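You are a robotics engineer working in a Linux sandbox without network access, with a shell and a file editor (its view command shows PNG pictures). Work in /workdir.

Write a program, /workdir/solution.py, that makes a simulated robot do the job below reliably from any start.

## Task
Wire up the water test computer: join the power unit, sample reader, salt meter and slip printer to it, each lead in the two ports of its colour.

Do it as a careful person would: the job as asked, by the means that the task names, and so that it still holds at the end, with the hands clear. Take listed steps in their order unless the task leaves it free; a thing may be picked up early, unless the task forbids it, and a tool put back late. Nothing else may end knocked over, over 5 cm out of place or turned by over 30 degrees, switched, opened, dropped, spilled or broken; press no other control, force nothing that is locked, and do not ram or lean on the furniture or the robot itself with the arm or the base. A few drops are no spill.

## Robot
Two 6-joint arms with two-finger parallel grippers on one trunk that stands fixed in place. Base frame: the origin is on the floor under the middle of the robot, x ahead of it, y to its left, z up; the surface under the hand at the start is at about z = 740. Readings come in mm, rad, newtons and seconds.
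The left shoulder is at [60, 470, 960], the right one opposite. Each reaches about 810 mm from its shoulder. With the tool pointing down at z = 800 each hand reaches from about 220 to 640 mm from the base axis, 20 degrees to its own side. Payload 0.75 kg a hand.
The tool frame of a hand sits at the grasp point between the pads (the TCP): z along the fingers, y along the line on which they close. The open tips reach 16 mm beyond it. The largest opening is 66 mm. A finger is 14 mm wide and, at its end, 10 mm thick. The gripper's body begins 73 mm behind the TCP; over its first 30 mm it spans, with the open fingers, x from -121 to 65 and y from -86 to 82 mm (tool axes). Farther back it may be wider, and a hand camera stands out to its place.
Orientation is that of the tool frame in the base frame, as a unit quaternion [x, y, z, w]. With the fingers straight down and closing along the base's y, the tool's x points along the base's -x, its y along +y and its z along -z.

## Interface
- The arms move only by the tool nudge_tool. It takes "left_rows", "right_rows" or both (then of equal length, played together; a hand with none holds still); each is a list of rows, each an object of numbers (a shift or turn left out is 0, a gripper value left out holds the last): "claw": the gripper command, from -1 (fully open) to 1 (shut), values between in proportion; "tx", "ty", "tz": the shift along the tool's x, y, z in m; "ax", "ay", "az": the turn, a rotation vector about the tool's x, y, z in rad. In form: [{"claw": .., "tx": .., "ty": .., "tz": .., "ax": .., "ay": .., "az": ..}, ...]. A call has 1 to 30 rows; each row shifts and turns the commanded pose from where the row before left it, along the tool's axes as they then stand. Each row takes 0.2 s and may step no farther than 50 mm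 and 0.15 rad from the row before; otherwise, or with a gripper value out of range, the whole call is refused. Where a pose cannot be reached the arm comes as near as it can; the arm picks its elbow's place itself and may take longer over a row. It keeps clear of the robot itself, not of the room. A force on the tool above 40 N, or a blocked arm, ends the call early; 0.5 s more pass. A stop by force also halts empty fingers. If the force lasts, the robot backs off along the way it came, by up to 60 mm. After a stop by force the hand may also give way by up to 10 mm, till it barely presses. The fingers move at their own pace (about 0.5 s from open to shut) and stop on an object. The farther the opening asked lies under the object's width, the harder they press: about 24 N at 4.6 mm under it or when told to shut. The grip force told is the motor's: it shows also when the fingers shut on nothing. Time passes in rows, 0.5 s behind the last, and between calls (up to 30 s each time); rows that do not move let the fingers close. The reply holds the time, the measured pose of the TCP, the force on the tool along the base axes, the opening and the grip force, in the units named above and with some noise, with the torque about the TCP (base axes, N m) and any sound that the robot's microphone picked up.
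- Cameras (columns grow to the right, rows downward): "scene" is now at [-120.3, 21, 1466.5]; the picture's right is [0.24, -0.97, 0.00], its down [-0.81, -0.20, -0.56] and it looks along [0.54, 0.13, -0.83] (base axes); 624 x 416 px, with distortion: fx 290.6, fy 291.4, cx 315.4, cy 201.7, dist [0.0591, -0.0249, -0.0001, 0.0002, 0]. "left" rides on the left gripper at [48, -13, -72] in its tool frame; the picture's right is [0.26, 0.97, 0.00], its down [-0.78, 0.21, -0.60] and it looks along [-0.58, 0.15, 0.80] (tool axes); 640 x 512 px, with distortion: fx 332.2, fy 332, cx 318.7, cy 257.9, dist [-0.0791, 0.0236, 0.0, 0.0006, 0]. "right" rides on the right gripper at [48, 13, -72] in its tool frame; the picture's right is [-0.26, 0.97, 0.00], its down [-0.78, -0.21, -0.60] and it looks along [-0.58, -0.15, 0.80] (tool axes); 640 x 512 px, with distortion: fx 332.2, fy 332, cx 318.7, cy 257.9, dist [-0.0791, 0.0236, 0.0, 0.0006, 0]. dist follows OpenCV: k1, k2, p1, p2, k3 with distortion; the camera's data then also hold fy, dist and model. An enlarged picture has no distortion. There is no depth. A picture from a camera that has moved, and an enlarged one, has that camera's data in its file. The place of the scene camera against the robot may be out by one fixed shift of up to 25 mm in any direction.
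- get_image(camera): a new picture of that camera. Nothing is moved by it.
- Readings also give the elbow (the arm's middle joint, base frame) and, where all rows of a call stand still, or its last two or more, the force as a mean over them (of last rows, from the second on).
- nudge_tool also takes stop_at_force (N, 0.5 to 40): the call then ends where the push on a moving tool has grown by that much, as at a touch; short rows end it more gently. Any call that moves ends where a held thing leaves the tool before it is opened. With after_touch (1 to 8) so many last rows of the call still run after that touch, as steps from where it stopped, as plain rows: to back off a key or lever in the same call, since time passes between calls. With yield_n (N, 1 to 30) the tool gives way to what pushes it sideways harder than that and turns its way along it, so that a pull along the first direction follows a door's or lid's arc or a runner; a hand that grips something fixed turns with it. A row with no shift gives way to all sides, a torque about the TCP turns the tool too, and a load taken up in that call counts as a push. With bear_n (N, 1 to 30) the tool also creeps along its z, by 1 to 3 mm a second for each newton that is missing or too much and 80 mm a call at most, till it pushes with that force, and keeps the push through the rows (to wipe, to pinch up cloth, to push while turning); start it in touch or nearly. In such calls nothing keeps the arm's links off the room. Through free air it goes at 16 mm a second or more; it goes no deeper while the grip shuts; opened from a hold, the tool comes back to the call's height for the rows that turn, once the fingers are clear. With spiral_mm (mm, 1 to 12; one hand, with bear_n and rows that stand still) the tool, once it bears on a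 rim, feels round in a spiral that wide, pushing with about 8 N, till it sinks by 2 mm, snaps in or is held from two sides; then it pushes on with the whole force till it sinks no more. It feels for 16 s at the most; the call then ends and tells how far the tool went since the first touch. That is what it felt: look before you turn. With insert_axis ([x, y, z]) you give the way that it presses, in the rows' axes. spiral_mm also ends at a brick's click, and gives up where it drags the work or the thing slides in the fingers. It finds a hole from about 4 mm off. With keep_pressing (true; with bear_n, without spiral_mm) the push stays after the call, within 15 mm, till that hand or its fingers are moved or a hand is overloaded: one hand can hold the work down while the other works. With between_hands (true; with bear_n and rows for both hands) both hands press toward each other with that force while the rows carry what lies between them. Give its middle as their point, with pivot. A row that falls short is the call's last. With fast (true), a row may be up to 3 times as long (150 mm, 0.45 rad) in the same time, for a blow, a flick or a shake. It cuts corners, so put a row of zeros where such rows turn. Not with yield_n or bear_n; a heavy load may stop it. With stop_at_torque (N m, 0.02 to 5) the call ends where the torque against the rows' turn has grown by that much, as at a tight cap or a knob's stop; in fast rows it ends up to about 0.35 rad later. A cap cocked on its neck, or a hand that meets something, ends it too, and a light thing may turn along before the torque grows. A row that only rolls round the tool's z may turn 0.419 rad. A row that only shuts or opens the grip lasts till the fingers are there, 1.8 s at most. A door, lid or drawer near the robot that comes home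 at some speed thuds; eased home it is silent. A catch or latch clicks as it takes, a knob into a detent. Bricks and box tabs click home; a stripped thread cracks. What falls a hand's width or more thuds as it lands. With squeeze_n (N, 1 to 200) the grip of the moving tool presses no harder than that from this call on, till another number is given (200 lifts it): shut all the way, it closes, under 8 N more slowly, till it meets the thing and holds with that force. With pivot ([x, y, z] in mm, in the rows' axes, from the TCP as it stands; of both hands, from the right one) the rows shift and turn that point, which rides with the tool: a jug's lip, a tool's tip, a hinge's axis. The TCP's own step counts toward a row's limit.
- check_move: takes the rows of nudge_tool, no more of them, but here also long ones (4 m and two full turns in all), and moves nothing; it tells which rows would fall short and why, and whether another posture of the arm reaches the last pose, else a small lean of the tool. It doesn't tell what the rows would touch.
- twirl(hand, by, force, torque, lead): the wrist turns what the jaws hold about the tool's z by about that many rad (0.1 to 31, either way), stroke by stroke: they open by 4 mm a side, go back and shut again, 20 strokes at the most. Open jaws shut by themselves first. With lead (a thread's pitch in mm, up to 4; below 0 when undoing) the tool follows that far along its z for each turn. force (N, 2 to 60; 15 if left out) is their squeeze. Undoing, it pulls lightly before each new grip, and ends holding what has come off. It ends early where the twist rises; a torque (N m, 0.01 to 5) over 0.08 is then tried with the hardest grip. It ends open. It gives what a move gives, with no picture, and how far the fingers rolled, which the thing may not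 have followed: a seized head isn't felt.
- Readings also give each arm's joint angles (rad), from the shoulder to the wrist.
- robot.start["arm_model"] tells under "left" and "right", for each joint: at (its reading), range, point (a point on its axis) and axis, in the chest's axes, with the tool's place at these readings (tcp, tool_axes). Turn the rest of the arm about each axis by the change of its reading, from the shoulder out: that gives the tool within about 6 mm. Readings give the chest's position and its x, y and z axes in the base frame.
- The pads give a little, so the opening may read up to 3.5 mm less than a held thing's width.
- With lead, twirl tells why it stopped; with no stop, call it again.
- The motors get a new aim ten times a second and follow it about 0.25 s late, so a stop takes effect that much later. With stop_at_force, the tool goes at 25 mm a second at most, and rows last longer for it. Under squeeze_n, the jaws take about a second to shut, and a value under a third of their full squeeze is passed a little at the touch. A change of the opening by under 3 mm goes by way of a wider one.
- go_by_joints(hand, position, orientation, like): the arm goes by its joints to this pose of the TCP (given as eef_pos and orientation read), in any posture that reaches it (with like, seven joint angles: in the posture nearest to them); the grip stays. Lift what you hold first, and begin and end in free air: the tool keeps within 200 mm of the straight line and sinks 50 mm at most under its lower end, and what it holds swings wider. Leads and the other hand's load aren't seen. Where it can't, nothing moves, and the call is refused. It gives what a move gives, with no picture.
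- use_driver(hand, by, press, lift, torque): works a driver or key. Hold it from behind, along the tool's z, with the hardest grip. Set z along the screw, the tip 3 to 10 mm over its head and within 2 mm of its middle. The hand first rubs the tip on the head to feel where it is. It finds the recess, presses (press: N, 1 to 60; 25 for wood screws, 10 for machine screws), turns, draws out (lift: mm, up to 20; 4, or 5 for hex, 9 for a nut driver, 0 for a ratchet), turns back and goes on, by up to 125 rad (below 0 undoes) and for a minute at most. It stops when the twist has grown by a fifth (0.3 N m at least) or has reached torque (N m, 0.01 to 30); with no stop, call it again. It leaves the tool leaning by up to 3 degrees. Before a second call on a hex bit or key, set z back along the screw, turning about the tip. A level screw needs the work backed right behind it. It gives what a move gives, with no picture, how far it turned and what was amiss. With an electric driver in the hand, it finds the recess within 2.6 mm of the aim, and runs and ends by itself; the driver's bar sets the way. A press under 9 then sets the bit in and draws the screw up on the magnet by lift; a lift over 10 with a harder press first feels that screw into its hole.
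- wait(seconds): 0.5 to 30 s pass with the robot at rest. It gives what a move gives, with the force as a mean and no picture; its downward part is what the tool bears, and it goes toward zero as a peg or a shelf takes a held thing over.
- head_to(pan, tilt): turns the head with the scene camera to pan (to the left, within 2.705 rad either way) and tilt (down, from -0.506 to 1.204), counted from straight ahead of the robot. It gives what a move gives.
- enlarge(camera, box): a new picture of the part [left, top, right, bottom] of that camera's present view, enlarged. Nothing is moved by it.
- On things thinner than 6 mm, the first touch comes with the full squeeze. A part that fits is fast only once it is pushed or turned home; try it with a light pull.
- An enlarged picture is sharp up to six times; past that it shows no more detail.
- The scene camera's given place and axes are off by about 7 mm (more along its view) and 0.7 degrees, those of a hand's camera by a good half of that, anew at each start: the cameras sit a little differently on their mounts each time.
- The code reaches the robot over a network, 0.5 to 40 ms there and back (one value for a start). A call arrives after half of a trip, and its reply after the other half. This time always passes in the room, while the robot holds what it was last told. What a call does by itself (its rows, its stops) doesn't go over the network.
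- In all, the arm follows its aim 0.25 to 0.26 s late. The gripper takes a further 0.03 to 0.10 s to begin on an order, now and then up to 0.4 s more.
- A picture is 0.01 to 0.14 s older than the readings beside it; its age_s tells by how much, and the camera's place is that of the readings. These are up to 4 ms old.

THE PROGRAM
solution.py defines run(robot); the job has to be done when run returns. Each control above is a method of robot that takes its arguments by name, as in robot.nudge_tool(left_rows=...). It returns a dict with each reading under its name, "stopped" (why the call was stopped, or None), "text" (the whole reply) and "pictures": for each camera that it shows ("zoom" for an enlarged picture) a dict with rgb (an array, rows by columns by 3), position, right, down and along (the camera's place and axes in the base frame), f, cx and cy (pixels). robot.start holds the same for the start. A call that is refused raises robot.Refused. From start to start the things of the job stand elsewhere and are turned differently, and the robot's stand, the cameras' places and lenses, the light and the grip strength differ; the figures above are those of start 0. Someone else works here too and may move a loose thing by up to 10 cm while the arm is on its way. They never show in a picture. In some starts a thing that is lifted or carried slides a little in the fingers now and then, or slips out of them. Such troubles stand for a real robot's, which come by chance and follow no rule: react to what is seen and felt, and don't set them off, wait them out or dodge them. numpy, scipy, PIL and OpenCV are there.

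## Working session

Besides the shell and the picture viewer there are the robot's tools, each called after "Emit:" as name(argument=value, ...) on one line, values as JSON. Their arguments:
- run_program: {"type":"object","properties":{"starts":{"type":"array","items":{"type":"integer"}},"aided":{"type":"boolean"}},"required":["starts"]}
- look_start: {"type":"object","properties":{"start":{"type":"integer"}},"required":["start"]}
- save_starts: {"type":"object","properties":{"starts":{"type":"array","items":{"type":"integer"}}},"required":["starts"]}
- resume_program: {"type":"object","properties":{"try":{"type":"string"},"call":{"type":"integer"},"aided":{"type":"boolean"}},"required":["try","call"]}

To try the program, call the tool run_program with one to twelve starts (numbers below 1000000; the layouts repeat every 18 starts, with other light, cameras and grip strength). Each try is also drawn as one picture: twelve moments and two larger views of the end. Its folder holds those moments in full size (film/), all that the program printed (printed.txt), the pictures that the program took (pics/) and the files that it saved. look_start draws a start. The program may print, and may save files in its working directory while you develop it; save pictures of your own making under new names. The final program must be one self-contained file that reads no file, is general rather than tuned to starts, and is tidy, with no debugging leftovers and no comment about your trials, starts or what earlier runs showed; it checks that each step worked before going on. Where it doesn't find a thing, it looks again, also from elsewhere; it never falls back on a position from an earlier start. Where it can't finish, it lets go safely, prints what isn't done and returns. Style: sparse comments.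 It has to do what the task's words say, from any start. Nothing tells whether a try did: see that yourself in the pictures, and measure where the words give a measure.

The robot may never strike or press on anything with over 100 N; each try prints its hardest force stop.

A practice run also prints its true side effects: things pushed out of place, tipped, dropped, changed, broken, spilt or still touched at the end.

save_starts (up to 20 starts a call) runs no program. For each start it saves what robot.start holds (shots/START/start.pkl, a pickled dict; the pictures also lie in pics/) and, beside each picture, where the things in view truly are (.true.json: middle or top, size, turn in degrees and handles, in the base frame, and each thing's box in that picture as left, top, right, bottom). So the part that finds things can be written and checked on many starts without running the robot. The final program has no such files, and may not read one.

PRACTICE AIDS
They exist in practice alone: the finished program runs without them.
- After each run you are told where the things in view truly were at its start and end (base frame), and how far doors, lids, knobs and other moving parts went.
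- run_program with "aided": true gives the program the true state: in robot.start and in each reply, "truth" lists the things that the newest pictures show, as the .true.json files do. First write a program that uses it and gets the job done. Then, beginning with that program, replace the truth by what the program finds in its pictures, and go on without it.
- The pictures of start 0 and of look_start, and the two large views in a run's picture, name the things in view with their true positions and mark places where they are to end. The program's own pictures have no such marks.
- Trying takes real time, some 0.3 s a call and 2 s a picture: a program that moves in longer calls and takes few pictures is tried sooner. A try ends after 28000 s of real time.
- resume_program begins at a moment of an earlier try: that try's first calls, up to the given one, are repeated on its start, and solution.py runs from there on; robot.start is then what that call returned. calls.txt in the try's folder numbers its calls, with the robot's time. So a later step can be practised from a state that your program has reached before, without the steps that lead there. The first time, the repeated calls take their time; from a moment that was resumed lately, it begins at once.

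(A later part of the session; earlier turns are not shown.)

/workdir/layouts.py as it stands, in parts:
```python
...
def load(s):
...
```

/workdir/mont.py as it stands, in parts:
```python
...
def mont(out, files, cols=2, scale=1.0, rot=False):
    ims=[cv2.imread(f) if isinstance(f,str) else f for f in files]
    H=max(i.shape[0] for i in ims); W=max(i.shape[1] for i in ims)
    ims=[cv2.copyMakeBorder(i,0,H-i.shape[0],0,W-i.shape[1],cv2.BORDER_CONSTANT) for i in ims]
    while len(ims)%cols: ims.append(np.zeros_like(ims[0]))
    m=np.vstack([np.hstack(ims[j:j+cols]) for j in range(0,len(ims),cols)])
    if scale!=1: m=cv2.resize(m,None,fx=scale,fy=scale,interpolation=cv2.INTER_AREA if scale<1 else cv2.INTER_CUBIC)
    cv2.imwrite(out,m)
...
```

```bash
cd /workdir && cat src/e_hands.py
```

```text
STAND_OFF = 50.0
HOME_GAP = 1.0
# Openings read on a plug that lies flat, and on one that lies on its side.
FLAT, ON_SIDE = (15.6, 18.0), (12.5, 15.6)
OPENING = 27
# Places along a plug at which to grip it, and the square mm of leads there that count as none.
PLACES = np.arange(-23, 32, 2.0)
CLEAR = 10.0


def grasp_frame(tilt, flip=0):
    """The tool's pose in the plug's frame."""
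    return shift(-1, 0, -2.5) @ hand_axes(flip, tilt) @ shift(z=-16)


def strain(bench, arm, tools):
    """How awkward these tool poses of the scene frame are; beyond AWKWARD they are not to be tried."""
    tools = np.reshape(tools, (-1, 4, 4))
    return arm.strain(arm.frame @ tools) + bench.crowding(tools)


def register(bench, arm, near):
    """Ties the arm's frame to the scene camera's by looking at a free port near this y."""
    for port in sorted((p for p in bench.ports if not p.filled), key=lambda p: abs(p.place[1, 3] - near))[:3]:
        stands = [port.place @ shift(-95, 0, 35) @ hand_axes(0, tilt) for tilt in (20, 35)]
        costs = strain(bench, arm, stands)
        if costs.min() > AWKWARD:
            continue
        arm.travel(arm.frame @ stands[int(costs[0] > costs[1] + 2)], opening=66)
        guess = arm.frame @ port.place
        fit = fit_port(arm.look(guess[:3, 3], 70), port.colour, guess, 40, (30, 30, 30, 5, 5, 10))
        note("register", arm.side, fit.pose[:3, 3] - port.place[:3, 3], fit.support)
        if fit.support > 0.7:
            arm.frame = pose(fit.pose[:3, 3] - port.place[:3, 3])
            port.place = pose(port.place[:3, 3]) @ turn(z=heading(fit.pose))
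            return


class Pick:
    """Taking one plug. Poses are in the arm's frame."""

    def __init__(self, bench, arm, colour, guess, grasp):
        self.bench, self.arm, self.colour, self.plug, self.grasp = bench, arm, colour, guess, grasp

    def at(self, x=-1, y=0, z=0):
        return self.plug @ shift(x + 1, y, z) @ self.grasp

    def reaches(self, *tools):
        return strain(self.bench, self.arm, inv(self.arm.frame) @ np.array(tools)) < 1.5 * AWKWARD

    def sight(self):
        """Finds the plug from above, and tells how many square mm of leads are in the fingers' way along it."""
        bench, arm, guess = self.bench, self.arm, self.plug
        for radius in (70, 160):
            view = arm.look(guess[:3, 3], radius)
            near = lambda p: np.linalg.norm(p - guess[:3, 3]) < 0.7 * radius and bench.on_table(apply(inv(arm.frame), p))
            found = [f for f in search_plugs(view, self.colour, near, guess) if f[0] > 0.5]
            if found:
                break
        else:
            bench.sightings.append((self.colour, inv(arm.frame) @ guess, False))
            raise Trouble(f"no {self.colour} plug lies where it was seen")
        score, plug = max(found, key=lambda f: f[0] - distance(f[1], guess) / 250)
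        fit = fit_plug(view, self.colour, plug)
        self.plug = level(fit.pose)
        note("plug", self.colour, score, fit.support, to_vector(inv(guess) @ fit.pose))
        if distance(self.plug, guess) > 45 or abs(heading(inv(guess) @ self.plug)) > 70 or not self.reaches(self.at())[0]:
            bench.sightings.append((self.colour, inv(arm.frame) @ self.plug, True))
            raise Trouble(f"the {self.colour} plug lies otherwise than it seemed")
        shadow = lead_shadow(view, self.colour, self.plug)
        arm.move(self.at(z=24), opening=OPENING, rest=2)
        view = arm.look(self.plug[:3, 3], 42)
        fit = fit_plug(view, self.colour, self.plug, (3, 3, 3, 4, 5, 4))
        if fit.support > 0.4:
            self.plug = level(fit.pose)
        shadow = np.minimum(shadow, lead_shadow(view, self.colour, self.plug))
        clutter = 13 * ndimage.uniform_filter1d(shadow.sum(1), 13, 0).max(1)
        note("plug2", to_vector(inv(self.plug) @ fit.pose), fit.support, "clutter", clutter[7:63:4].astype(int).tolist())
        return np.interp(PLACES, AROUND[:, 0, 0, 0], clutter)

    def close(self, x, y=0):
        arm = self.arm
        arm.move(self.at(x, y, 24), self.at(x, y, 4), opening=OPENING + 2 * abs(y), rest=1)
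        arm.settle(self.at(x, y), (2.2, 2.2, 1.3), 2)
        if arm.grip(0):
            arm.grip(OPENING)
            arm.move(self.at(x, y, 3))
            arm.grip(0)
        note("grip", x, y, arm.width)

    def hold(self):
        """The pads have centred the plug and squared it up."""
        off = to_vector(self.grasp @ inv(self.arm.tool) @ self.plug)
        self.arm.held = inv(self.grasp) @ from_vector(off * [1, 0, 1, 0, 1, 0])

    def let_go(self):
        self.arm.grip(30)
        self.arm.move(raised(self.arm.tool, 55))
        self.arm.grip(62)

    def draw_back(self, x, veer=0):
        """Slides the gripped plug out from under what lies on it."""
        ends = [self.plug @ shift(-45 * share, 30 * veer * share) @ turn(z=-25 * veer * share) for share in (1, 0.7, 0.4)]
        tool = shift(x + 1, 0, 2) @ self.grasp
        self.plug = next((end for end in ends if self.reaches(end @ tool)[0]), self.plug)
        self.arm.move(self.plug @ tool, pace=10, free=False)

    def topple(self, side):
        """Pushes a plug that lies on its side over by its upper edge."""
        self.arm.grip(40)
        self.arm.move(self.at(z=7), rest=1)
        self.arm.move(self.at(y=28 * side, z=7), pace=6, free=False)
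        self.arm.move(self.at(y=20 * side, z=10), self.at(z=55))
        self.arm.grip(62)

    def take(self, luck):
        arm, askew, shunned = self.arm, 0, np.zeros(len(PLACES))
        arm.travel(self.at(z=55), opening=62)
        for attempt in range(7):
            clutter = self.sight()
            side = (-1) ** (attempt + luck)
            cost = np.maximum(clutter - CLEAR, 0) + np.abs(PLACES + 1) / 8 + 4 * (PLACES < -7) + shunned
            best = np.argmin(cost + 1000 * ((PLACES > 5) | ~self.reaches(*(self.at(x) for x in PLACES))))
            x = PLACES[best]
            self.close(x, 6 * side * askew)
            flat, beset = FLAT[0] <= arm.width < FLAT[1], clutter[best] > 3 * CLEAR
            askew = int(arm.width > FLAT[1] and clutter[best] < CLEAR)
            if flat and x >= -7 and not (beset and attempt < 3):
                self.hold()
                self.bench.sightings = [s for s in self.bench.sightings if s[0] != self.colour]
                if clutter[PLACES > x].max() > 1.5 * CLEAR:
                    self.draw_back(x)
                return
            if x >= -7 and ON_SIDE[0] < arm.width < ON_SIDE[1]:
                note("TOPPLE")
                self.topple(side)
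                continue
            if 3 < arm.width < FLAT[1] or attempt > 1:
                note("TOW")
                self.draw_back(x, side * (beset or attempt > 1))
                shunned[:] = 0
            else:
                shunned += 12 * (np.abs(PLACES - x) < 5)
            self.let_go()
        raise Trouble(f"the fingers did not close cleanly on the {self.colour} plug")


def lay_down(arm, spot):
    target = arm.frame @ spot @ inv(arm.held)
    arm.travel(raised(target, 10))
    arm.move(raised(target, -1.5), pace=6, free=False)
    arm.drive([arm.tool])
    arm.grip(30)
    arm.move(raised(arm.tool, 40))


class Insertion:
    """Putting the held plug into a port. Places are those of the pin's tip in the port's frame."""

    # Deeper than this, the tip is in the hole and not on the face.
    ENTERED = 4.0

    def __init__(self, bench, arm, port, grasp):
        self.bench, self.arm, self.port, self.colour, self.grasp = bench, arm, port, port.colour, grasp
        self.place = arm.frame @ port.place
        self.length = PIN[port.colour][0]
        self.pin = shift(BODY[0] + self.length)

    def at(self, x, y=0, z=0):
        return self.place @ shift(x, y, z) @ inv(self.arm.held @ self.pin)

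    def tip(self):
        return (inv(self.place) @ self.arm.tool @ self.arm.held @ self.pin)[:3, 3]

    def approach(self):
        """From the stand-off, finds how the plug sits in the fingers and where the port is."""
        arm, port = self.arm, self.port
        arm.travel(self.at(-STAND_OFF, 0, -5))
        plug = arm.tool @ arm.held
        fit = fit_held(arm.look(plug[:3, 3], 36), self.colour, plug, search=True)
        note("held", to_vector(inv(plug) @ fit.pose), fit.support, fit.count)
        if fit.support > 0.45:
            arm.held = inv(arm.tool) @ fit.pose
        for side, radius, reach in ((0, 50, 16), (15, 80, 28), (-15, 80, 28)):
            if side:
                arm.move(self.at(-STAND_OFF, side, -14))
            view = arm.look(self.place[:3, 3], radius)
            view.hide_plug(arm.tool @ arm.held, self.colour)
            fit = fit_port(view, self.colour, self.place, reach, (reach, reach, reach, 3, 3, 6))
            note("port", to_vector(inv(self.place) @ fit.pose), fit.support, fit.count)
            if fit.support > 0.55:
                break
        else:
            raise Trouble(f"{port} is not where it was seen")
        self.place = fit.pose
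        port.place = pose(port.place[:3, 3]) @ turn(z=heading(self.place))
        if strain(self.bench, arm, port.place @ inv(level(self.place)) @ self.at(self.length))[0] > 2 * AWKWARD:
            raise Trouble(f"the {self.colour} plug sits badly in the fingers")

    def sight(self):
        """Renews the places of plug and port from one picture of both."""
        arm, gap = self.arm, -self.tip()[0]
        view = arm.look(apply(self.place, [-16 - gap / 2, 0, 0]), 34 + gap / 2)
        plug = arm.tool @ arm.held
        fit = fit_held(view, self.colour, plug)
        if fit.support < 0.4:
            fit = fit_held(view, self.colour, plug, search=True)
        slid = distance(plug @ self.pin, fit.pose @ self.pin)
        note("held", to_vector(inv(plug) @ fit.pose), fit.support, fit.count, slid)
        if fit.support > 0.7 and slid > 1.2:
            arm.held = inv(arm.tool) @ fit.pose
        view.hide_plug(arm.tool @ arm.held, self.colour)
        fit = fit_port(view, self.colour, self.place, 5, (4, 4, 4, 2, 2, 2))
        note("near", to_vector(inv(self.place) @ fit.pose), fit.support, fit.count, "tip", to_vector(inv(fit.pose) @ arm.tool @ arm.held @ self.pin))
        if fit.support > 0.55:
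            self.place = fit.pose

    def push(self, x, y, z, pace=3):
        """A stretched arm's own friction may trip the force stop, which does no harm here."""
        try:
            self.arm.move(self.at(x, y, z), pace=pace, rest=2, free=False)
        except Trouble:
            if self.arm.held is None:
                raise

    def enter(self, width):
        """Presses the pin lightly on the face and steers it round the mouth till it goes in."""
        trim, last = np.array([0, 0.4]), np.inf
        for step, aim in enumerate(np.vstack([np.zeros((3, 2)), width * ring(7)[[2, 4, 6, 1, 3, 5, 0]]])):
            x, *across = self.tip()
            if x > min(self.length - 4, 6.5):
                return
            if x < max(self.ENTERED - 0.8, last + 0.3):
                trim = np.clip(0.7 * trim + 0.6 * (aim - across), -3, 3) if step else trim
                across = aim + trim
            self.push(max(x, 0.5) + min(3.4 + 0.3 * step, 5), *across)
            last = x
            note("enter", self.tip(), self.arm.force)

    def seat(self, tries=7):
        """Pushes on along the hole, harder at each stall, till the plug has snapped in and is home."""
        arm, stalls, after = self.arm, 0, 0
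        while stalls < tries and after < 2:
            x, y, z = self.tip()
            if x > self.length + 5 + 2 * arm.snapped or after and x > self.length + 2.5:
                break
            after += arm.snapped
            self.push(x + 4.8 + stalls * (0.5 if arm.snapped else 1.1), y + 0.6 * (stalls > 1) * (-1) ** stalls, z, pace=8)
            note("seat", self.tip(), arm.force, arm.snapped)
            stalls += self.tip()[0] < x + 1.0 and not arm.snapped

    def release(self):
        arm = self.arm
        self.port.filled = True
        arm.drive([arm.tool])
        arm.grip(30)
        arm.move(raised(arm.tool, 45))

    def run(self):
        arm = self.arm
        arm.snapped = False
        self.approach()
        for attempt in range(4):
            for x in (-22, -8, -1):
                arm.move(self.at(x, 0, 0.3), pace=8, rest=2)
                self.sight()
            self.enter(0.7 + 0.4 * attempt)
            self.sight()
            if self.tip()[0] > self.ENTERED:
                self.seat()
            if arm.snapped:
                drift = self.place[:3, 3] - (arm.frame @ self.port.place)[:3, 3]
                arm.frame = pose(np.clip(drift / 2, -3, 3)) @ arm.frame
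                self.port.insertion = self
                return self.release()
            note("BACK OUT")
            self.push(-6, *self.tip()[1:])
        raise Trouble(f"the plug did not snap into {self.port}")

    def inspect(self):
        """Looks whether the plug is still home, and presses it home if it is not."""
        arm = self.arm
        for attempt in range(3):
            plug = self.place @ shift(-BODY[0])
            arm.travel(raised(plug @ self.grasp, 50), opening=62)
            for radius, reach in ((45, 10), (90, 45)):
                rim, fit = fit_seated(arm.look(plug[:3, 3], radius), self.colour, self.place, reach)
                if rim.support > 0.45:
                    break
            else:
                raise Trouble(f"{self.port} is not where it was")
            gap = -(inv(rim.pose) @ fit.pose)[0, 3] - BODY[0]
            note("inspect", str(self.port), "gap", gap, rim.support, rim.count, fit.support, to_vector(inv(self.place) @ rim.pose), to_vector(inv(rim.pose) @ fit.pose)[1:])
            self.place = pose(rim.pose[:3, 3], self.place[:3, :3])
            if gap < HOME_GAP + 0.5 * attempt or attempt == 2:
                return gap < HOME_GAP + 1
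            pick = Pick(self.bench, arm, self.colour, self.place @ shift(-BODY[0] - min(gap, 8)), self.grasp)
            pick.close(-1 + 3 * attempt)
            if not FLAT[0] <= arm.width < FLAT[1] + 0.5:
                pick.let_go()
                continue
            self.port.filled = arm.snapped = False
            pick.hold()
            self.seat(3 + 3 * attempt)
            self.release()


def recover(bench, arm):
    """Lays down whatever is held, clear of the devices, and parks the arm."""
    try:
        if arm.held is not None:
            plug = inv(arm.frame) @ level(arm.tool @ arm.held)
            back = shift(min(0, -115 - bench.depth(plug[:3, 3])))
            arm.move(back @ arm.tool, pace=8)
            lay_down(arm, raised(back @ plug, TABLE + BODY[2] - plug[2, 3]))
    except Trouble:
        pass
    for _ in range(3):
        try:
            arm.grip(34)
            return arm.park()
        except Trouble:
            continue
```

```bash
cd /workdir && cat src/z_debug.py lg.sh && free -m && ls runs | tail -5 && df -h /workdir | tail -1
```

```text
import os, pickle, time
np.set_printoptions(suppress=True, linewidth=200, precision=1)
_calls = [0]; _pics = [0]


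def _fmt(a):
    if isinstance(a, np.ndarray):
        if a.shape == (4, 4): return "<%d %d %d y%d>" % (*a[:3, 3], heading(a))
        if a.shape == (6,) and np.abs(a[3:]).max() < 3.2 and not getattr(a, "raw", 0): a = a * [1, 1, 1, 57.3, 57.3, 57.3]
        return "[" + " ".join("%.1f" % v for v in a.ravel()) + "]"
    if isinstance(a, (float, np.floating)): return "%.2f" % a
    if isinstance(a, (list, tuple)): return "(" + ", ".join(_fmt(x) for x in a) + ")"
    return str(a)


def note(*a):
    print("#%d p%d" % (_calls[0], _pics[0]), *[_fmt(x) for x in a], flush=True)


def extra(r):
    return [l for l in r["text"].split("\n") if not l.startswith(("left", "right", "chest", "head", "clock", "stops so far"))]


_fit = Fit.__init__; _last = []
def _fit2(self, start, parts, *a, **k):
    _fit(self, start, parts, *a, **k)
    view = parts[0][0]
    if getattr(view, "number", None) is None: return
    img = getattr(view, "drawn", None)
    if img is None:
        img = view.drawn = (255 * (np.clip(view.rgb[..., ::-1], 0, 255) / 255) ** 0.75).astype(np.uint8).copy()
    img = img.copy()
    for v, _, o in parts:
        if v is view:
            px = v.project(apply(self.pose, o(v, self.pose)[0]))
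            for p, s in zip(px, v.shows(px)):
                cv2.circle(img, tuple(np.clip(p * 4, -1e5, 1e5).astype(int).tolist()), 5, (0, 255, 0) if s else (255, 0, 255), -1, shift=2)
    cv2.putText(img, "p%d s%.2f" % (view.number, self.support), (5, 25), 0, 0.8, (0, 255, 255), 2)
    cv2.imwrite("dbg/%03d.jpg" % view.number, img)
Fit.__init__ = _fit2

_look = Arm.look
def _look2(self, *a, **k):
    v = _look(self, *a, **k); _pics[0] += 1; v.number = _pics[0]
    cv2.imwrite("dbg/%03d.jpg" % v.number, np.clip(v.rgb[..., ::-1], 0, 255).astype(np.uint8))
    pickle.dump(dict(pic=_last[0], camera=v.camera, tool=self.tool, width=self.width, side=self.side), open("dbg/%03d.pkl" % v.number, "wb"))
    return v
Arm.look = _look2


_rec = []
_send = Arm.send
def _send2(self, rows, **options):
    before = dict(tool0=self.tool, joints0=self.joints.copy(), command=self.command, held=self.held is not None)
    try:
        return _send(self, rows, **options)
    finally:
        r = _reply[0]
        _rec.append(dict(before, n=_calls[0], side=self.side, rows=rows, options=options, tool=self.tool, joints=self.joints.copy(), after=self.command,
                         cj=self.solve(before["command"])[0], force=r[self.side + "_ft_force"], torque=r[self.side + "_torque"], clock=r["clock"], stopped=r["stopped"], width=self.width))
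Arm.send = _send2
_reply = [None]


class _Robot:
    def __init__(self, r): self.r = r; self.start = r.start; self.Refused = r.Refused
    def __getattr__(self, n):
        f = getattr(self.r, n)
        def g(**k):
            _calls[0] += 1
            out = f(**k)
            if n == "nudge_tool": _reply[0] = out
            if n == "enlarge": _last[:] = [out["pictures"]["zoom"]]
            if n in ("nudge_tool", "go_by_joints", "wait") and extra(out): note("!!", str(extra(out)).replace("; the commanded pose is now the measured one", "")[:260])
            if n == "check_move" and "short" in out["text"]: note("check", out["text"][:130])
            if n == "enlarge" and k["camera"] == "scene": pickle.dump(_last[0], open("dbg/s%03d.pkl" % _calls[0], "wb"))
            return out
        return g


_run = run
def run(robot):
    os.makedirs("dbg", exist_ok=True)
    import sys
    out = sys.stdout; sys.stdout = open("log.txt", "w")
    try: _run(_Robot(robot))
    finally:
        pickle.dump(dict(rec=_rec, start={k: v for k, v in robot.start.items() if k != "pictures"}), open("rec.pkl", "wb"))
        sys.stdout.close(); sys.stdout = out
        print("".join(l for l in open("log.txt") if not l.startswith("#"))[-900:])
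#!/bin/bash
# usage: lg.sh run [from] [to]
d=$(ls -d /workdir/runs/$1* | head -1)
grep -v " miss " $d/log.txt | grep -v "!! \['stops so far[^']*'\]$" | sed "s/'stops so far[^']*', //; s/the \(left\|right\) tool went since the first touch/went/; s/stopped in row . (\(left\|right\) hand): //" | awk -v a=${2:-0} -v b=${3:-99999} '{ if ($0 ~ /^#/) {n=substr($1,2)+0}; if (n>=a && n<=b) print }' | cut -c1-${W:-170}
               total        used        free      shared  buff/cache   available
Mem:            3987         309        3680          13         222        3678
Swap:              0           0           0
014_start9
015_start9
016_start9
017_start2
017_start33
/dev/vda        252G  3.6G   78G   5% /
```

Emit:
run_program(starts=[43,39,37,48])

```text
start 43: the program ran to its end; ended at 733 s after 585 calls; force stops 2, the hardest at 40 N; side effects: none; picture: runs/018_start43/film.png
truly, at the start (base frame, mm): blue lead middle [254.0, 195.0, 743.0]; blue plug middle [367.0, 282.0, 747.0], turned -85.0 degrees; blue plug middle [380.0, 129.0, 747.0], turned -85.0 degrees; black lead middle [173.0, 86.0, 744.0]; black plug middle [294.0, 154.0, 748.0], turned -96.0 degrees; black plug middle [291.0, -2.0, 747.0], turned -97.0 degrees; yellow lead middle [220.0, 39.0, 743.0]; yellow plug middle [364.0, 28.0, 747.0], turned -126.0 degrees; yellow plug middle [272.0, -95.0, 747.0], turned -127.0 degrees; red plug middle [249.0, -212.0, 747.0], turned -97.0 degrees; red plug middle [230.0, -364.0, 747.0], turned -97.0 degrees; salt meter middle [490.0, -231.0, 780.0], turned -95.0 degrees; sample reader middle [492.0, 248.0, 791.0], turned -87.0 degrees; slip printer middle [496.0, -382.0, 805.0], turned -93.0 degrees; test computer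 middle [505.0, 0.0, 877.0], turned -90.0 degrees; power unit middle [493.0, 399.0, 783.0], turned -91.0 degrees
truly, at the end (base frame, mm): blue lead middle [304.0, 99.0, 755.0]; blue plug middle [400.0, 242.0, 778.0], turned -86.0 degrees; blue plug middle [414.0, -31.0, 780.0], turned -91.0 degrees; black lead middle [301.0, 4.0, 751.0]; black plug middle [415.0, 93.0, 780.0], turned -90.0 degrees; black plug middle [389.0, -1.0, 747.0], turned -46.0 degrees; yellow lead middle [311.0, -229.0, 757.0]; yellow plug middle [416.0, -93.0, 780.0], turned -89.0 degrees; yellow plug middle [408.0, -378.0, 780.0], turned -92.0 degrees; red lead middle [301.0, -95.0, 757.0]; red plug middle [417.0, 31.0, 780.0], turned -90.0 degrees; red plug middle [403.0, -223.0, 780.0], turned -95.0 degrees; slip printer middle [496.0, -382.0, 805.0], turned -93.0 degrees; power unit middle [490.0, 384.0, 783.0], turned -73.0 degrees; reagent tablet box middle [250.0, 690.0, 748.0], turned 7.0 degrees; sample reader middle [492.0, 247.0, 791.0], turned -87.0 degrees
Trouble: the black port of the power unit is not where it was.
Trouble: the black port of the power unit is not where it was.
Trouble: the black port of the power unit is not where it was.
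Not done: no plug is surely home in the black port of the power unit.

start 39: the program ran to its end; ended at 1327 s after 1054 calls; force stops 64, the hardest at 40 N; side effects: none; picture: runs/018_start39/film.png
truly, at the start (base frame, mm): blue lead middle [266.0, 227.0, 743.0]; blue plug middle [381.0, 331.0, 747.0], turned -68.0 degrees; blue plug middle [385.0, 180.0, 747.0], turned -74.0 degrees; black lead middle [346.0, 78.0, 743.0]; black plug middle [473.0, 142.0, 747.0], turned -95.0 degrees; black plug middle [457.0, -11.0, 747.0], turned -96.0 degrees; yellow lead middle [287.0, -94.0, 743.0]; yellow plug middle [378.0, 18.0, 748.0], turned -71.0 degrees; yellow plug middle [427.0, -128.0, 747.0], turned -71.0 degrees; red lead middle [316.0, -420.0, 743.0]; red plug middle [398.0, -300.0, 747.0], turned -67.0 degrees; red plug middle [459.0, -442.0, 747.0], turned -67.0 degrees; sample reader middle [592.0, 191.0, 791.0], turned -90.0 degrees; test computer middle [581.0, -49.0, 877.0], turned -92.0 degrees; power unit middle [604.0, 331.0, 783.0], turned -87.0 degrees; salt meter middle [605.0, -272.0, 780.0], turned -90.0 degrees
truly, at the end (base frame, mm): blue lead middle [395.0, 60.0, 757.0]; blue plug middle [501.0, 192.0, 780.0], turned -90.0 degrees; blue plug middle [494.0, -77.0, 780.0], turned -91.0 degrees; black lead middle [405.0, 170.0, 759.0]; black plug middle [512.0, 326.0, 780.0], turned -84.0 degrees; black plug middle [494.0, 46.0, 779.0], turned -90.0 degrees; yellow lead middle [404.0, -284.0, 757.0]; yellow plug middle [516.0, -424.0, 780.0], turned 89.0 degrees; yellow plug middle [496.0, -140.0, 780.0], turned 90.0 degrees; red lead middle [399.0, -147.0, 759.0]; red plug middle [498.0, -16.0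, 780.0], turned -90.0 degrees; red plug middle [517.0, -272.0, 780.0], turned -90.0 degrees; reagent tablet box middle [350.0, 640.0, 748.0], turned 7.0 degrees; slip printer middle [605.0, -426.0, 805.0], turned -91.0 degrees; white mailer right inner wall middle [369.0, 757.0, 741.0], turned to 0.0 degrees (shut 90.0, open 0.0); power unit middle [604.0, 331.0, 783.0], turned -87.0 degrees
truly, parts that move: white mailer right inner wall turns from 90 (shut) to 0 (open) degrees: 0 at the start, 0 to 0 on the way, 0 at the end; white mailer right wall top turns from 90 (shut) to 0 (open) degrees: 0 at the start, 0 to 0 on the way, 0 at the end
Trouble: the plug did not snap into the yellow port of the computer.
Trouble: the plug did not snap into the yellow port of the computer.
Trouble: the plug did not snap into the yellow port of the computer.
Trouble: the yellow plug sits badly in the fingers.
Trouble: the plug did not snap into the yellow port of the slip printer.
Trouble: the plug did not snap into the yellow port of the slip printer.
Trouble: the plug did not snap into the yellow port of the slip printer.
All four leads are plugged in.

start 37: the program ran to its end; ended at 1055 s after 826 calls; force stops 6, the hardest at 47 N; side effects: none; picture: runs/018_start37/film.png
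truly, at the start (base frame, mm): blue lead middle [264.0, 435.0, 743.0]; blue plug middle [396.0, 491.0, 747.0], turned -100.0 degrees; blue plug middle [370.0, 339.0, 747.0], turned -100.0 degrees; black lead middle [285.0, 62.0, 744.0]; black plug middle [391.0, 155.0, 747.0], turned -82.0 degrees; black plug middle [418.0, 4.0, 747.0], turned -82.0 degrees; yellow lead middle [256.0, 14.0, 743.0]; yellow plug middle [397.0, 51.0, 747.0], turned -107.0 degrees; yellow plug middle [349.0, -96.0, 747.0], turned -108.0 degrees; red lead middle [287.0, -207.0, 743.0]; red plug middle [415.0, -139.0, 747.0], turned -94.0 degrees; red plug middle [403.0, -293.0, 747.0], turned -94.0 degrees; sample reader middle [549.0, 330.0, 791.0], turned -91.0 degrees; power unit middle [536.0, 469.0, 783.0], turned -93.0 degrees; test computer middle [546.0, 98.0, 877.0], turned -92.0 degrees; salt meter middle [550.0, -128.0, 780.0], turned -94.0 degrees
truly, at the end (base frame, mm): blue lead middle [353.0, 204.0, 754.0]; blue plug middle [458.0, 331.0, 780.0], turned -91.0 degrees; blue plug middle [455.0, 69.0, 780.0], turned -92.0 degrees; black lead middle [360.0, 233.0, 753.0]; black plug middle [404.0, 366.0, 750.0], turned 172.0 degrees; black plug middle [459.0, 193.0, 780.0], turned -92.0 degrees; yellow lead middle [346.0, -126.0, 757.0]; yellow plug middle [456.0, 6.0, 780.0], turned -91.0 degrees; yellow plug middle [445.0, -271.0, 780.0], turned -96.0 degrees; red lead middle [390.0, 36.0, 769.0]; red plug middle [459.0, 130.0, 780.0], turned -91.0 degrees; red plug middle [462.0, -120.0, 780.0], turned -96.0 degrees; power unit middle [537.0, 469.0, 783.0], turned -93.0 degrees; sample reader middle [549.0, 330.0, 791.0], turned -91.0 degrees; slip printer middle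 [533.0, -280.0, 805.0], turned -96.0 degrees; reagent tablet box middle [300.0, 790.0, 748.0], turned 7.0 degrees
Trouble: the plug did not snap into the black port of the power unit.
Trouble: the black plug lies otherwise than it seemed.
Trouble: no arm reaches the black plug.
Trouble: the plug slipped out of the fingers.
Trouble: no black plug lies where it was seen.
Trouble: no black plug lies where it was seen.
Trouble: no black plug lies where it was seen.
Trouble: the black plug lies otherwise than it seemed.
Trouble: no arm reaches the black plug.
Trouble: no arm reaches the black plug.
Trouble: no arm reaches the black plug.
Trouble: no arm reaches the black plug.
Trouble: no arm reaches the black plug.
Trouble: no arm reaches the black plug.
Trouble: no arm reaches the black plug.
Not done: no plug is surely home in the black port of the power unit.

start 48: the program ran to its end; ended at 504 s after 404 calls; force stops 4, the hardest at 57 N; side effects: none; picture: runs/018_start48/film.png
truly, at the start (base frame, mm): blue lead middle [219.0, 165.0, 741.0]; blue plug middle [339.0, 241.0, 747.0], turned -90.0 degrees; blue plug middle [338.0, 87.0, 747.0], turned -90.0 degrees; black lead middle [295.0, 118.0, 743.0]; black plug middle [440.0, 115.0, 747.0], turned -124.0 degrees; black plug middle [351.0, -12.0, 747.0], turned -122.0 degrees; yellow lead middle [290.0, -139.0, 744.0]; yellow plug middle [427.0, -94.0, 747.0], turned -104.0 degrees; yellow plug middle [389.0, -244.0, 747.0], turned -104.0 degrees; red lead middle [308.0, -279.0, 743.0]; red plug middle [415.0, -179.0, 747.0], turned -80.0 degrees; red plug middle [441.0, -331.0, 747.0], turned -80.0 degrees; salt meter middle [591.0, -265.0, 780.0], turned -91.0 degrees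; test computer middle [599.0, -48.0, 877.0], turned -88.0 degrees; sample reader middle [600.0, 195.0, 791.0], turned -90.0 degrees; slip printer middle [605.0, -426.0, 805.0], turned -90.0 degrees
truly, at the end (base frame, mm): blue lead middle [409.0, 56.0, 757.0]; blue plug middle [510.0, 195.0, 780.0], turned -90.0 degrees; blue plug middle [510.0, -83.0, 780.0], turned -88.0 degrees; black lead middle [405.0, 183.0, 758.0]; black plug middle [502.0, 340.0, 780.0], turned -79.0 degrees; black plug middle [505.0, 41.0, 780.0], turned -89.0 degrees; yellow lead middle [412.0, -286.0, 758.0]; yellow plug middle [515.0, -145.0, 780.0], turned -88.0 degrees; yellow plug middle [516.0, -426.0, 781.0], turned -90.0 degrees; red lead middle [386.0, -130.0, 759.0]; red plug middle [510.0, -21.0, 780.0], turned -87.0 degrees; red plug middle [493.0, -249.0, 780.0], turned -100.0 degrees; reagent tablet box middle [350.0, 640.0, 748.0], turned 7.0 degrees; slip printer middle [605.0, -426.0, 805.0], turned -90.0 degrees; white mailer right inner wall middle [369.0, 758.0, 741.0], turned to 0.0 degrees (shut 90.0, open 0.0); power unit middle [591.0, 356.0, 783.0], turned -80.0 degrees
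truly, parts that move: white mailer right inner wall turns from 90 (shut) to 0 (open) degrees: 0 at the start, 0 to 0 on the way, 0 at the end
Trouble: the red port of the salt meter is not where it was.
All four leads are plugged in.
```

```bash
cd /workdir && W=190 ./lg.sh 018_start43 | grep -n -E "plan|Trouble|BACK|TOW|TOPPLE|inspect|MOVED|CAME|!!" | cut -c1-210
```

```text
11:#45 p8 plan the blue port of the sample reader <377 300 747 y6> left tilt 20.00 cost 0.13 spot None
35:#74 p16 !! ['heard: snap']
43:#94 p20 plan the black port of the computer <296 4 747 y-9> left tilt 14.00 cost 0.13 spot None
65:#122 p29 !! ['heard: snap']
73:#142 p33 plan the red port of the salt meter <246 -382 747 y-6> right tilt -15.00 cost 13.15 spot <316 -420 747 y-72>
81:#159 p35 plan the red port of the salt meter <303 -403 747 y-24> right tilt 14.00 cost 7.05 spot None
102:#184 p43 !! ['heard: snap']
110:#194 p43 plan the black port of the power unit <303 167 747 y-15> left tilt 14.00 cost 0.13 spot None
130:#219 p51 !! ['heard: snap']
136:#228 p51 plan the yellow port of the computer <372 37 747 y-36> left tilt 14.00 cost 6.56 spot <352 -6 747 y-18>
143:#246 p53 plan the yellow port of the computer <345 -21 747 y-42> right tilt 20.00 cost 0.11 spot None
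167:#274 p61 !! ['heard: snap']
174:#284 p61 plan the blue port of the computer <390 141 747 y6> left tilt 38.00 cost 7.13 spot None
178:#293 p63 !! ['heard: pop, pop']
199:#312 p69 BACK OUT
210:#324 p72 !! ['stopped in row 11 (left hand): the force on the tool passed its limit at 40 N (the readings are from after the stop)']
223:#335 p73 !! ['the force on the tool passed its limit at 40 N (the readings are from after the stop)']
226:#337 p73 !! ['heard: snap']
231:#346 p73 CAME OUT the black port of the computer
235:#347 p73 plan the black port of the computer <353 274 747 y26> left tilt 26.00 cost 0.32 spot None
256:#373 p82 !! ['heard: snap']
261:#382 p82 plan the red port of the computer <253 -207 747 y-18> right tilt 0.00 cost 18.16 spot <370 -114 747 y-36>
267:#399 p84 plan the red port of the computer <365 -103 747 y-33> left tilt 32.00 cost 1.38 spot None
289:#427 p92 !! ['heard: snap']
294:#437 p92 plan the yellow port of the slip printer <276 -95 747 y-9> right tilt 0.00 cost 9.15 spot <334 -150 747 y0>
299:#454 p94 plan the yellow port of the slip printer <325 -143 747 y-9> right tilt 14.00 cost 0.52 spot None
320:#480 p102 !! ['heard: snap']
324:#491 p103 inspect the blue port of the computer gap -0.26 0.99 50 0.70 [4.2 4.0 0.3 0.0 -0.5 1.5] [0.0 -0.1 -0.0 0.0 -0.0]
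325:#493 p104 inspect the red port of the computer gap -0.57 0.99 47 0.70 [3.1 3.7 -0.0 0.0 -0.5 1.0] [-0.1 -0.1 0.0 -0.0 0.0]
326:#495 p105 inspect the black port of the computer gap 4.46 0.98 51 0.27 [2.7 2.6 0.9 0.0 -0.7 0.8] [-2.0 -0.0 -0.0 -0.0 -0.0]
331:#506 p106 inspect the black port of the computer gap -0.78 0.97 52 0.35 [-1.0 1.3 0.3 0.0 -0.9 0.7] [-0.5 -0.0 0.0 -0.0 -0.0]
332:#508 p107 inspect the blue port of the sample reader gap 1.00 1.00 50 0.56 [1.9 3.2 0.6 0.0 -0.2 1.0] [-0.4 -0.0 0.0 0.0 0.0]
333:Trouble: the black port of the power unit is not where it was.
334:#516 p110 inspect the yellow port of the computer gap 2.01 0.98 40 0.58 [4.7 -2.1 0.7 -0.0 -0.6 -2.0] [1.4 -0.0 0.0 0.0 -0.0]
339:#527 p111 inspect the yellow port of the computer gap -0.16 0.97 41 0.62 [-1.8 0.1 0.4 -0.0 -0.7 -1.9] [0.4 -0.1 -0.0 0.0 0.0]
340:#529 p112 inspect the red port of the salt meter gap -0.78 1.00 47 0.68 [3.6 -1.2 1.2 -0.0 -0.5 -1.0] [0.1 -0.1 -0.0 0.0 0.0]
341:#531 p113 inspect the yellow port of the slip printer gap 0.27 0.99 40 0.57 [3.0 -1.7 1.2 -0.0 -0.4 -0.8] [-0.3 -0.0 -0.0 0.0 0.0]
342:#538 p114 inspect the blue port of the computer gap -0.12 0.99 51 0.72 [-0.4 -1.4 -0.5 0.0 -0.4 1.4] [0.0 -0.1 -0.0 0.0 -0.0]
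343:#540 p115 inspect the red port of the computer gap -0.60 0.97 49 0.68 [0.7 -0.1 -0.3 0.0 -0.5 1.0] [-0.0 -0.1 -0.0 -0.0 0.0]
344:#542 p116 inspect the black port of the computer gap -0.82 0.96 52 0.35 [2.0 -0.4 -0.7 0.0 -0.8 0.8] [-0.6 -0.0 0.0 -0.0 -0.0]
345:#544 p117 inspect the blue port of the sample reader gap 0.98 1.00 47 0.57 [0.4 0.3 -0.6 0.0 -0.2 1.0] [-0.4 -0.0 0.0 0.0 0.0]
346:Trouble: the black port of the power unit is not where it was.
347:#552 p120 inspect the yellow port of the computer gap -0.20 0.98 40 0.65 [1.5 0.0 -0.4 -0.0 -0.5 -2.0] [0.3 -0.1 -0.0 0.0 0.0]
348:#554 p121 inspect the red port of the salt meter gap -0.76 0.99 47 0.69 [0.5 -0.3 -0.1 -0.0 -0.4 -1.0] [0.1 -0.1 -0.0 0.0 0.0]
349:#556 p122 inspect the yellow port of the slip printer gap -0.54 1.00 41 0.57 [0.8 -0.2 -0.7 -0.0 -0.3 -0.9] [-0.4 -0.0 -0.0 0.0 0.0]
350:#563 p123 inspect the blue port of the computer gap -0.13 0.99 51 0.70 [-1.0 -0.2 0.9 0.0 -0.4 1.3] [0.1 -0.1 -0.0 0.0 -0.0]
351:#565 p124 inspect the red port of the computer gap -0.58 0.99 47 0.71 [-0.0 -0.3 0.9 0.0 -0.5 0.9] [-0.1 -0.1 0.0 0.0 0.0]
352:#567 p125 inspect the black port of the computer gap -0.45 0.98 52 0.37 [0.0 -0.2 0.1 0.0 -0.8 0.9] [-0.6 -0.0 -0.0 -0.0 -0.0]
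353:#569 p126 inspect the blue port of the sample reader gap 0.93 1.00 47 0.53 [-0.2 0.3 0.1 0.0 -0.2 0.9] [-0.3 -0.0 -0.0 -0.0 0.0]
354:Trouble: the black port of the power unit is not where it was.
355:#577 p129 inspect the yellow port of the computer gap -0.16 0.98 40 0.62 [0.2 -0.3 -0.2 -0.0 -0.6 -2.1] [0.4 -0.1 0.0 0.0 0.0]
356:#579 p130 inspect the red port of the salt meter gap -0.79 1.00 47 0.66 [0.2 0.0 -0.3 -0.0 -0.4 -0.8] [0.2 -0.1 -0.0 -0.0 0.0]
357:#581 p131 inspect the yellow port of the slip printer gap -0.53 0.99 40 0.53 [0.3 -0.6 0.1 -0.0 -0.3 -0.9] [-0.4 -0.0 -0.0 0.0 0.0]
```

View /workdir/runs/018_start43/film.png

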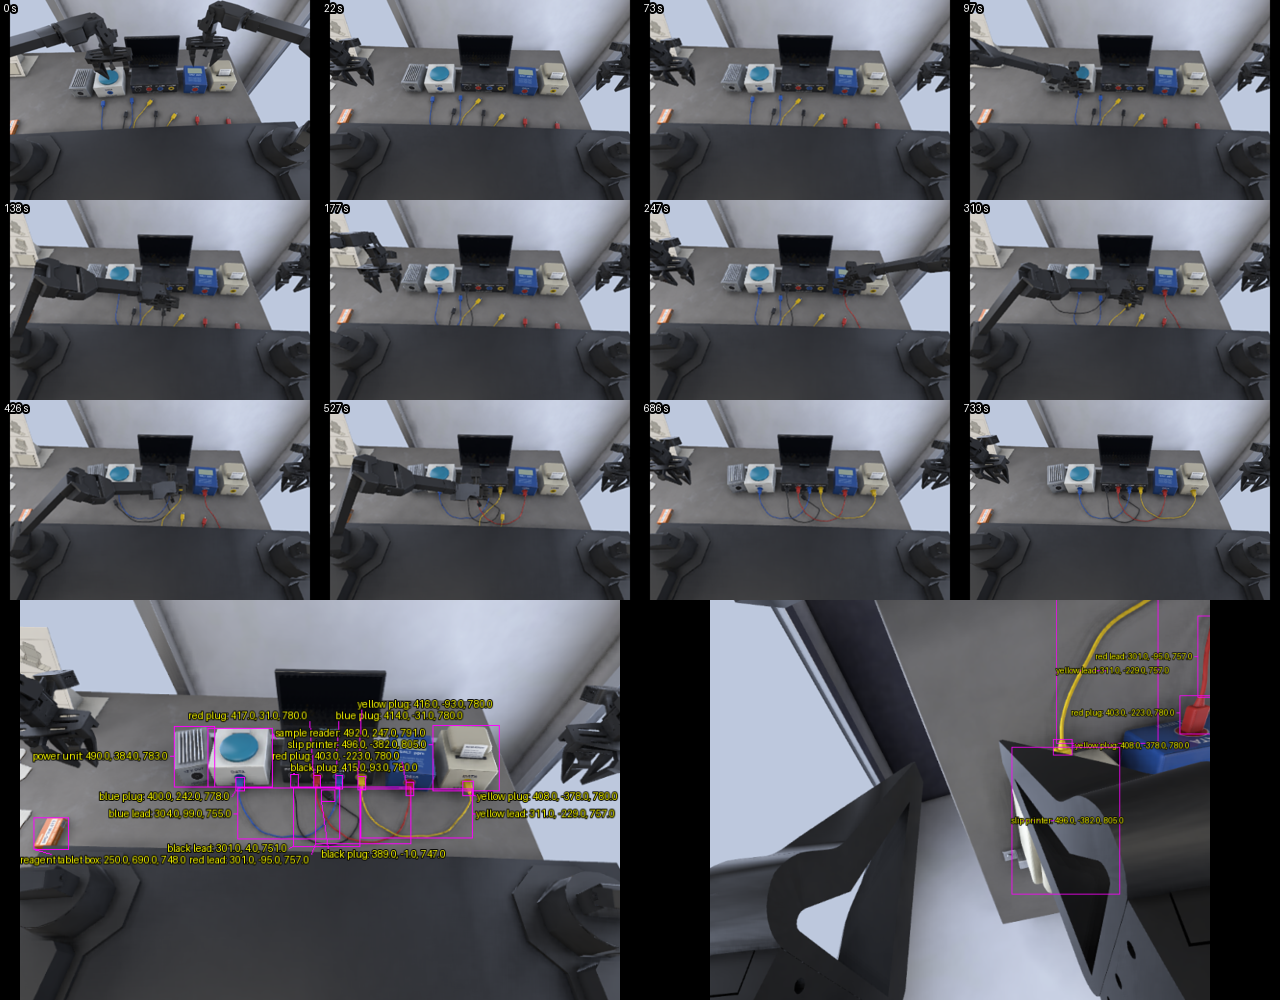

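```bash
cd /workdir && W=200 ./lg.sh 018_start43 280 350; sed -n 282,300p runs/018_start43/calls.txt | cut -c1-150; ls runs/018_start43/dbg | grep "^s" | tr '\n' ' '; cat tiles.py mont.py
```

```text
#283 p61 loose blue ((0.96, <390 141 747 y6>))
#283 p61 loose red ((0.94, <253 -207 747 y-18>))
#283 p61 loose yellow ((0.96, <275 -94 747 y-9>))
#284 p61 plan the blue port of the computer <390 141 747 y6> left tilt 38.00 cost 7.13 spot None
#286 p62 plug blue 0.96 0.98 [9.9 5.9 4.9 1.6 -1.7 -3.8]
#288 p63 plug2 [0.0 0.0 0.0 1.8 -2.2 0.0] 0.98 clutter (11, 6, 0, 0, 0, 10, 25, 40, 41, 54, 52, 68, 64, 81)
#291 p63 grip -3.00 0 17.00
#293 p63 !! ['heard: pop, pop']
#294 p64 held [-1.8 0.1 0.8 -0.2 -3.0 -0.4] 0.99 46
#295 p65 port [1.9 8.9 9.9 1.8 -3.1 -1.9] 0.97 152
#297 p66 held [0.1 -0.1 0.1 -0.0 -0.8 -0.3] 0.86 45 0.48
#297 p66 near [-1.0 1.2 -2.2 0.1 1.2 -0.6] 0.97 74 tip [-21.1 -0.3 -0.2 0.2 -1.1 0.8]
#299 p67 held [0.3 0.0 -0.2 -0.0 -0.3 -0.0] 0.75 45 0.29
#299 p67 near [0.6 1.1 -0.6 0.0 0.1 -0.1] 1.00 31 tip [-8.9 -3.1 1.4 -0.1 -0.1 0.2]
#301 p68 held [0.2 0.0 -0.1 -0.2 0.0 -0.1] 0.97 46 0.21
#301 p68 near [0.0 0.2 -0.6 0.0 0.0 0.0] 0.00 28 tip [-0.0 -1.5 -0.0 -0.1 -0.2 0.3]
#302 p68 enter [1.4 -0.8 -1.3] [5.9 -17.6 -9.2]
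#303 p68 enter [1.4 -0.9 -1.2] [2.7 -13.2 -9.6]
#304 p68 enter [1.5 -0.8 -1.1] [3.0 -10.0 -10.9]
#305 p68 enter [1.3 -0.6 -1.1] [3.5 -11.8 -11.1]
#306 p68 enter [1.6 0.3 -1.2] [-4.8 2.5 0.7]
#307 p68 enter [2.6 -0.1 -1.3] [-5.4 3.5 2.4]
#308 p68 enter [2.5 0.4 -1.2] [1.9 -7.8 -10.4]
#309 p68 enter [2.7 0.7 -1.4] [-9.7 14.8 1.2]
#310 p68 enter [2.8 0.7 -1.4] [-7.9 14.5 1.8]
#311 p68 enter [3.3 0.2 -1.6] [-1.6 -4.4 1.8]
#312 p69 held [0.1 0.0 -0.1 -0.1 0.2 -0.0] 0.99 46 0.15
#312 p69 near [-0.3 0.4 -1.1 0.0 0.0 0.0] 0.00 27 tip [3.7 -0.2 -0.5 0.3 0.4 -0.2]
#312 p69 BACK OUT
#315 p70 held [0.0 0.0 -0.1 -0.3 -0.0 0.1] 0.97 45 0.06
#315 p70 near [-1.1 -0.9 0.2 -0.1 0.5 -0.3] 0.98 59 tip [-21.0 3.0 0.4 0.2 -0.6 0.3]
#317 p71 held [0.2 0.0 -0.1 -0.1 -0.1 0.1] 0.90 44 0.20
#317 p71 near [0.3 0.5 -0.6 0.0 0.2 -0.1] 1.00 54 tip [-9.5 1.0 1.4 0.2 -0.1 0.2]
#319 p72 held [0.2 0.0 -0.2 -0.1 0.1 0.1] 0.99 47 0.27
#319 p72 near [0.3 0.7 -0.2 0.0 0.1 -0.0] 0.00 27 tip [-0.4 -2.2 0.6 -0.0 -0.1 -0.2]
#320 p72 enter [2.9 -0.1 -0.4] [-10.0 22.1 3.1]
#321 p72 enter [3.1 -0.5 -0.7] [-9.9 12.4 5.4]
#322 p72 enter [3.2 -0.5 -0.6] [-13.6 18.5 6.5]
#323 p72 enter [3.2 -0.4 -0.8] [-6.7 4.7 -5.0]
#324 p72 !! ['stopped in row 11 (left hand): the force on the tool passed its limit at 40 N (the readings are from after the stop)']
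#324 p72 enter [2.9 -0.5 -0.8] [-1.7 0.2 3.1]
#325 p72 enter [2.9 -0.5 -0.7] [3.9 -19.6 -7.4]
#326 p72 enter [2.9 -0.3 -0.6] [4.8 -18.2 -8.4]
#327 p72 enter [3.4 -0.1 -0.6] [-14.9 23.4 3.7]
#328 p72 enter [4.4 -0.2 -0.7] [-17.3 30.0 6.9]
#329 p72 enter [4.7 -0.1 -0.8] [-11.0 13.4 7.2]
#330 p73 held [0.1 0.1 -0.2 -0.1 1.1 0.4] 0.99 45 0.77
#330 p73 near [0.0 0.5 -0.7 0.0 0.0 -0.0] 0.00 26 tip [4.7 -0.5 -0.1 0.1 0.6 0.5]
#331 p73 seat [6.0 0.6 -0.8] [-8.2 2.2 5.8] False
#332 p73 seat [6.4 0.7 -0.8] [-13.9 18.8 5.5] False
#333 p73 seat [6.5 0.5 -0.9] [-16.5 22.2 6.6] False
#334 p73 seat [6.8 0.4 -1.0] [-19.8 28.1 6.0] False
#335 p73 !! ['the force on the tool passed its limit at 40 N (the readings are from after the stop)']
#335 p73 seat [6.9 0.7 -0.8] [0.2 -5.0 1.8] False
#336 p73 seat [8.5 0.4 -1.1] [-20.2 26.5 8.1] False
#337 p73 !! ['heard: snap']
#337 p73 seat [10.0 0.4 -1.2] [-20.6 28.1 6.9] True
#338 p73 seat [10.5 0.6 -1.2] [-14.9 18.6 6.7] True
#339 p73 seat [10.9 0.6 -1.2] [-15.4 19.2 5.8] True
#346 p73 filled port scores the black port of the computer 1.17
#346 p73 CAME OUT the black port of the computer
#346 p73 loose black ((0.73, <353 274 747 y26>), (0.65, <413 3 747 y15>))
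#346 p73 loose red ((0.94, <253 -207 747 y-18>))
#346 p73 loose yellow ((0.96, <275 -94 747 y-6>))
#347 p73 plan the black port of the computer <353 274 747 y26> left tilt 26.00 cost 0.32 spot None
#349 p74 plug black 0.57 0.69 [15.2 0.7 -2.4 1.4 0.2 0.1]
282 358.4 s enlarge
283 358.5 s enlarge
284 363.9 s check_move
285 367.2 s nudge_tool
286 367.2 s enlarge
287 369.0 s nudge_tool
288 369.1 s enlarge
289 370.7 s nudge_tool
290 371.8 s nudge_tool
291 372.7 s nudge_tool
292 374.3 s nudge_tool
293 376.4 s nudge_tool
294 376.4 s enlarge
295 376.6 s enlarge
296 379.3 s nudge_tool
297 379.3 s enlarge
298 381.4 s nudge_tool
299 381.4 s enlarge
300 383.0 s nudge_tool
s017.pkl s018.pkl s019.pkl s026.pkl s027.pkl s028.pkl s081.pkl s082.pkl s083.pkl s129.pkl s130.pkl s131.pkl s156.pkl s157.pkl s158.pkl s191.pkl s192.pkl s193.pkl s225.pkl s226.pkl s227.pkl s243.pkl s244.pkl s245.pkl s281.pkl s282.pkl s283.pkl s344.pkl s345.pkl s346.pkl s379.pkl s380.pkl s381.pkl s396.pkl s397.pkl s398.pkl s434.pkl s435.pkl s436.pkl s451.pkl s452.pkl s453.pkl s487.pkl s488.pkl s489.pkl s534.pkl s535.pkl s536.pkl s559.pkl s560.pkl s561.pkl import pickle, sys, cv2, numpy as np, glob
run=sys.argv[1]; ims=[]
for n in sys.argv[4:]:
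    p=pickle.load(open('%s/dbg/s%03d.pkl'%(run,int(n)),'rb'))
    im=(255*(p['rgb'][...,::-1]/255)**0.75).astype(np.uint8); im=cv2.resize(im,None,fx=float(sys.argv[3]),fy=float(sys.argv[3]),interpolation=cv2.INTER_AREA)
    cv2.putText(im,n,(3,15),0,0.5,(0,255,255)); ims.append(im)
c=int(sys.argv[2]); h,w=ims[0].shape[:2]; ims=[cv2.resize(i,(w,h)) for i in ims]
while len(ims)%c: ims.append(ims[0]*0)
cv2.imwrite('v/m.png',np.vstack([np.hstack(ims[i:i+c]) for i in range(0,len(ims),c)]))
import sys, cv2, numpy as np
def mont(out, files, cols=2, scale=1.0, rot=False):
    ims=[cv2.imread(f) if isinstance(f,str) else f for f in files]
    H=max(i.shape[0] for i in ims); W=max(i.shape[1] for i in ims)
    ims=[cv2.copyMakeBorder(i,0,H-i.shape[0],0,W-i.shape[1],cv2.BORDER_CONSTANT) for i in ims]
    while len(ims)%cols: ims.append(np.zeros_like(ims[0]))
    m=np.vstack([np.hstack(ims[j:j+cols]) for j in range(0,len(ims),cols)])
    if scale!=1: m=cv2.resize(m,None,fx=scale,fy=scale,interpolation=cv2.INTER_AREA if scale<1 else cv2.INTER_CUBIC)
    cv2.imwrite(out,m)
if __name__=='__main__':
    mont('v/m.png',sys.argv[3:],int(sys.argv[1]),float(sys.argv[2]))
```

```bash
cd /workdir && python3 - <<'E'
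import pickle,cv2,numpy as np
from mont import mont
def t(n):
    p=pickle.load(open('runs/018_start43/dbg/s%03d.pkl'%n,'rb')); return (255*(p['rgb'][...,::-1]/255)**0.75).astype(np.uint8)
d='runs/018_start43/dbg/'
mont('v/m.png',[t(281),t(282),d+'062.jpg',d+'063.jpg',t(344),t(345)],2,0.8)
E
```

```text
(no output)
```

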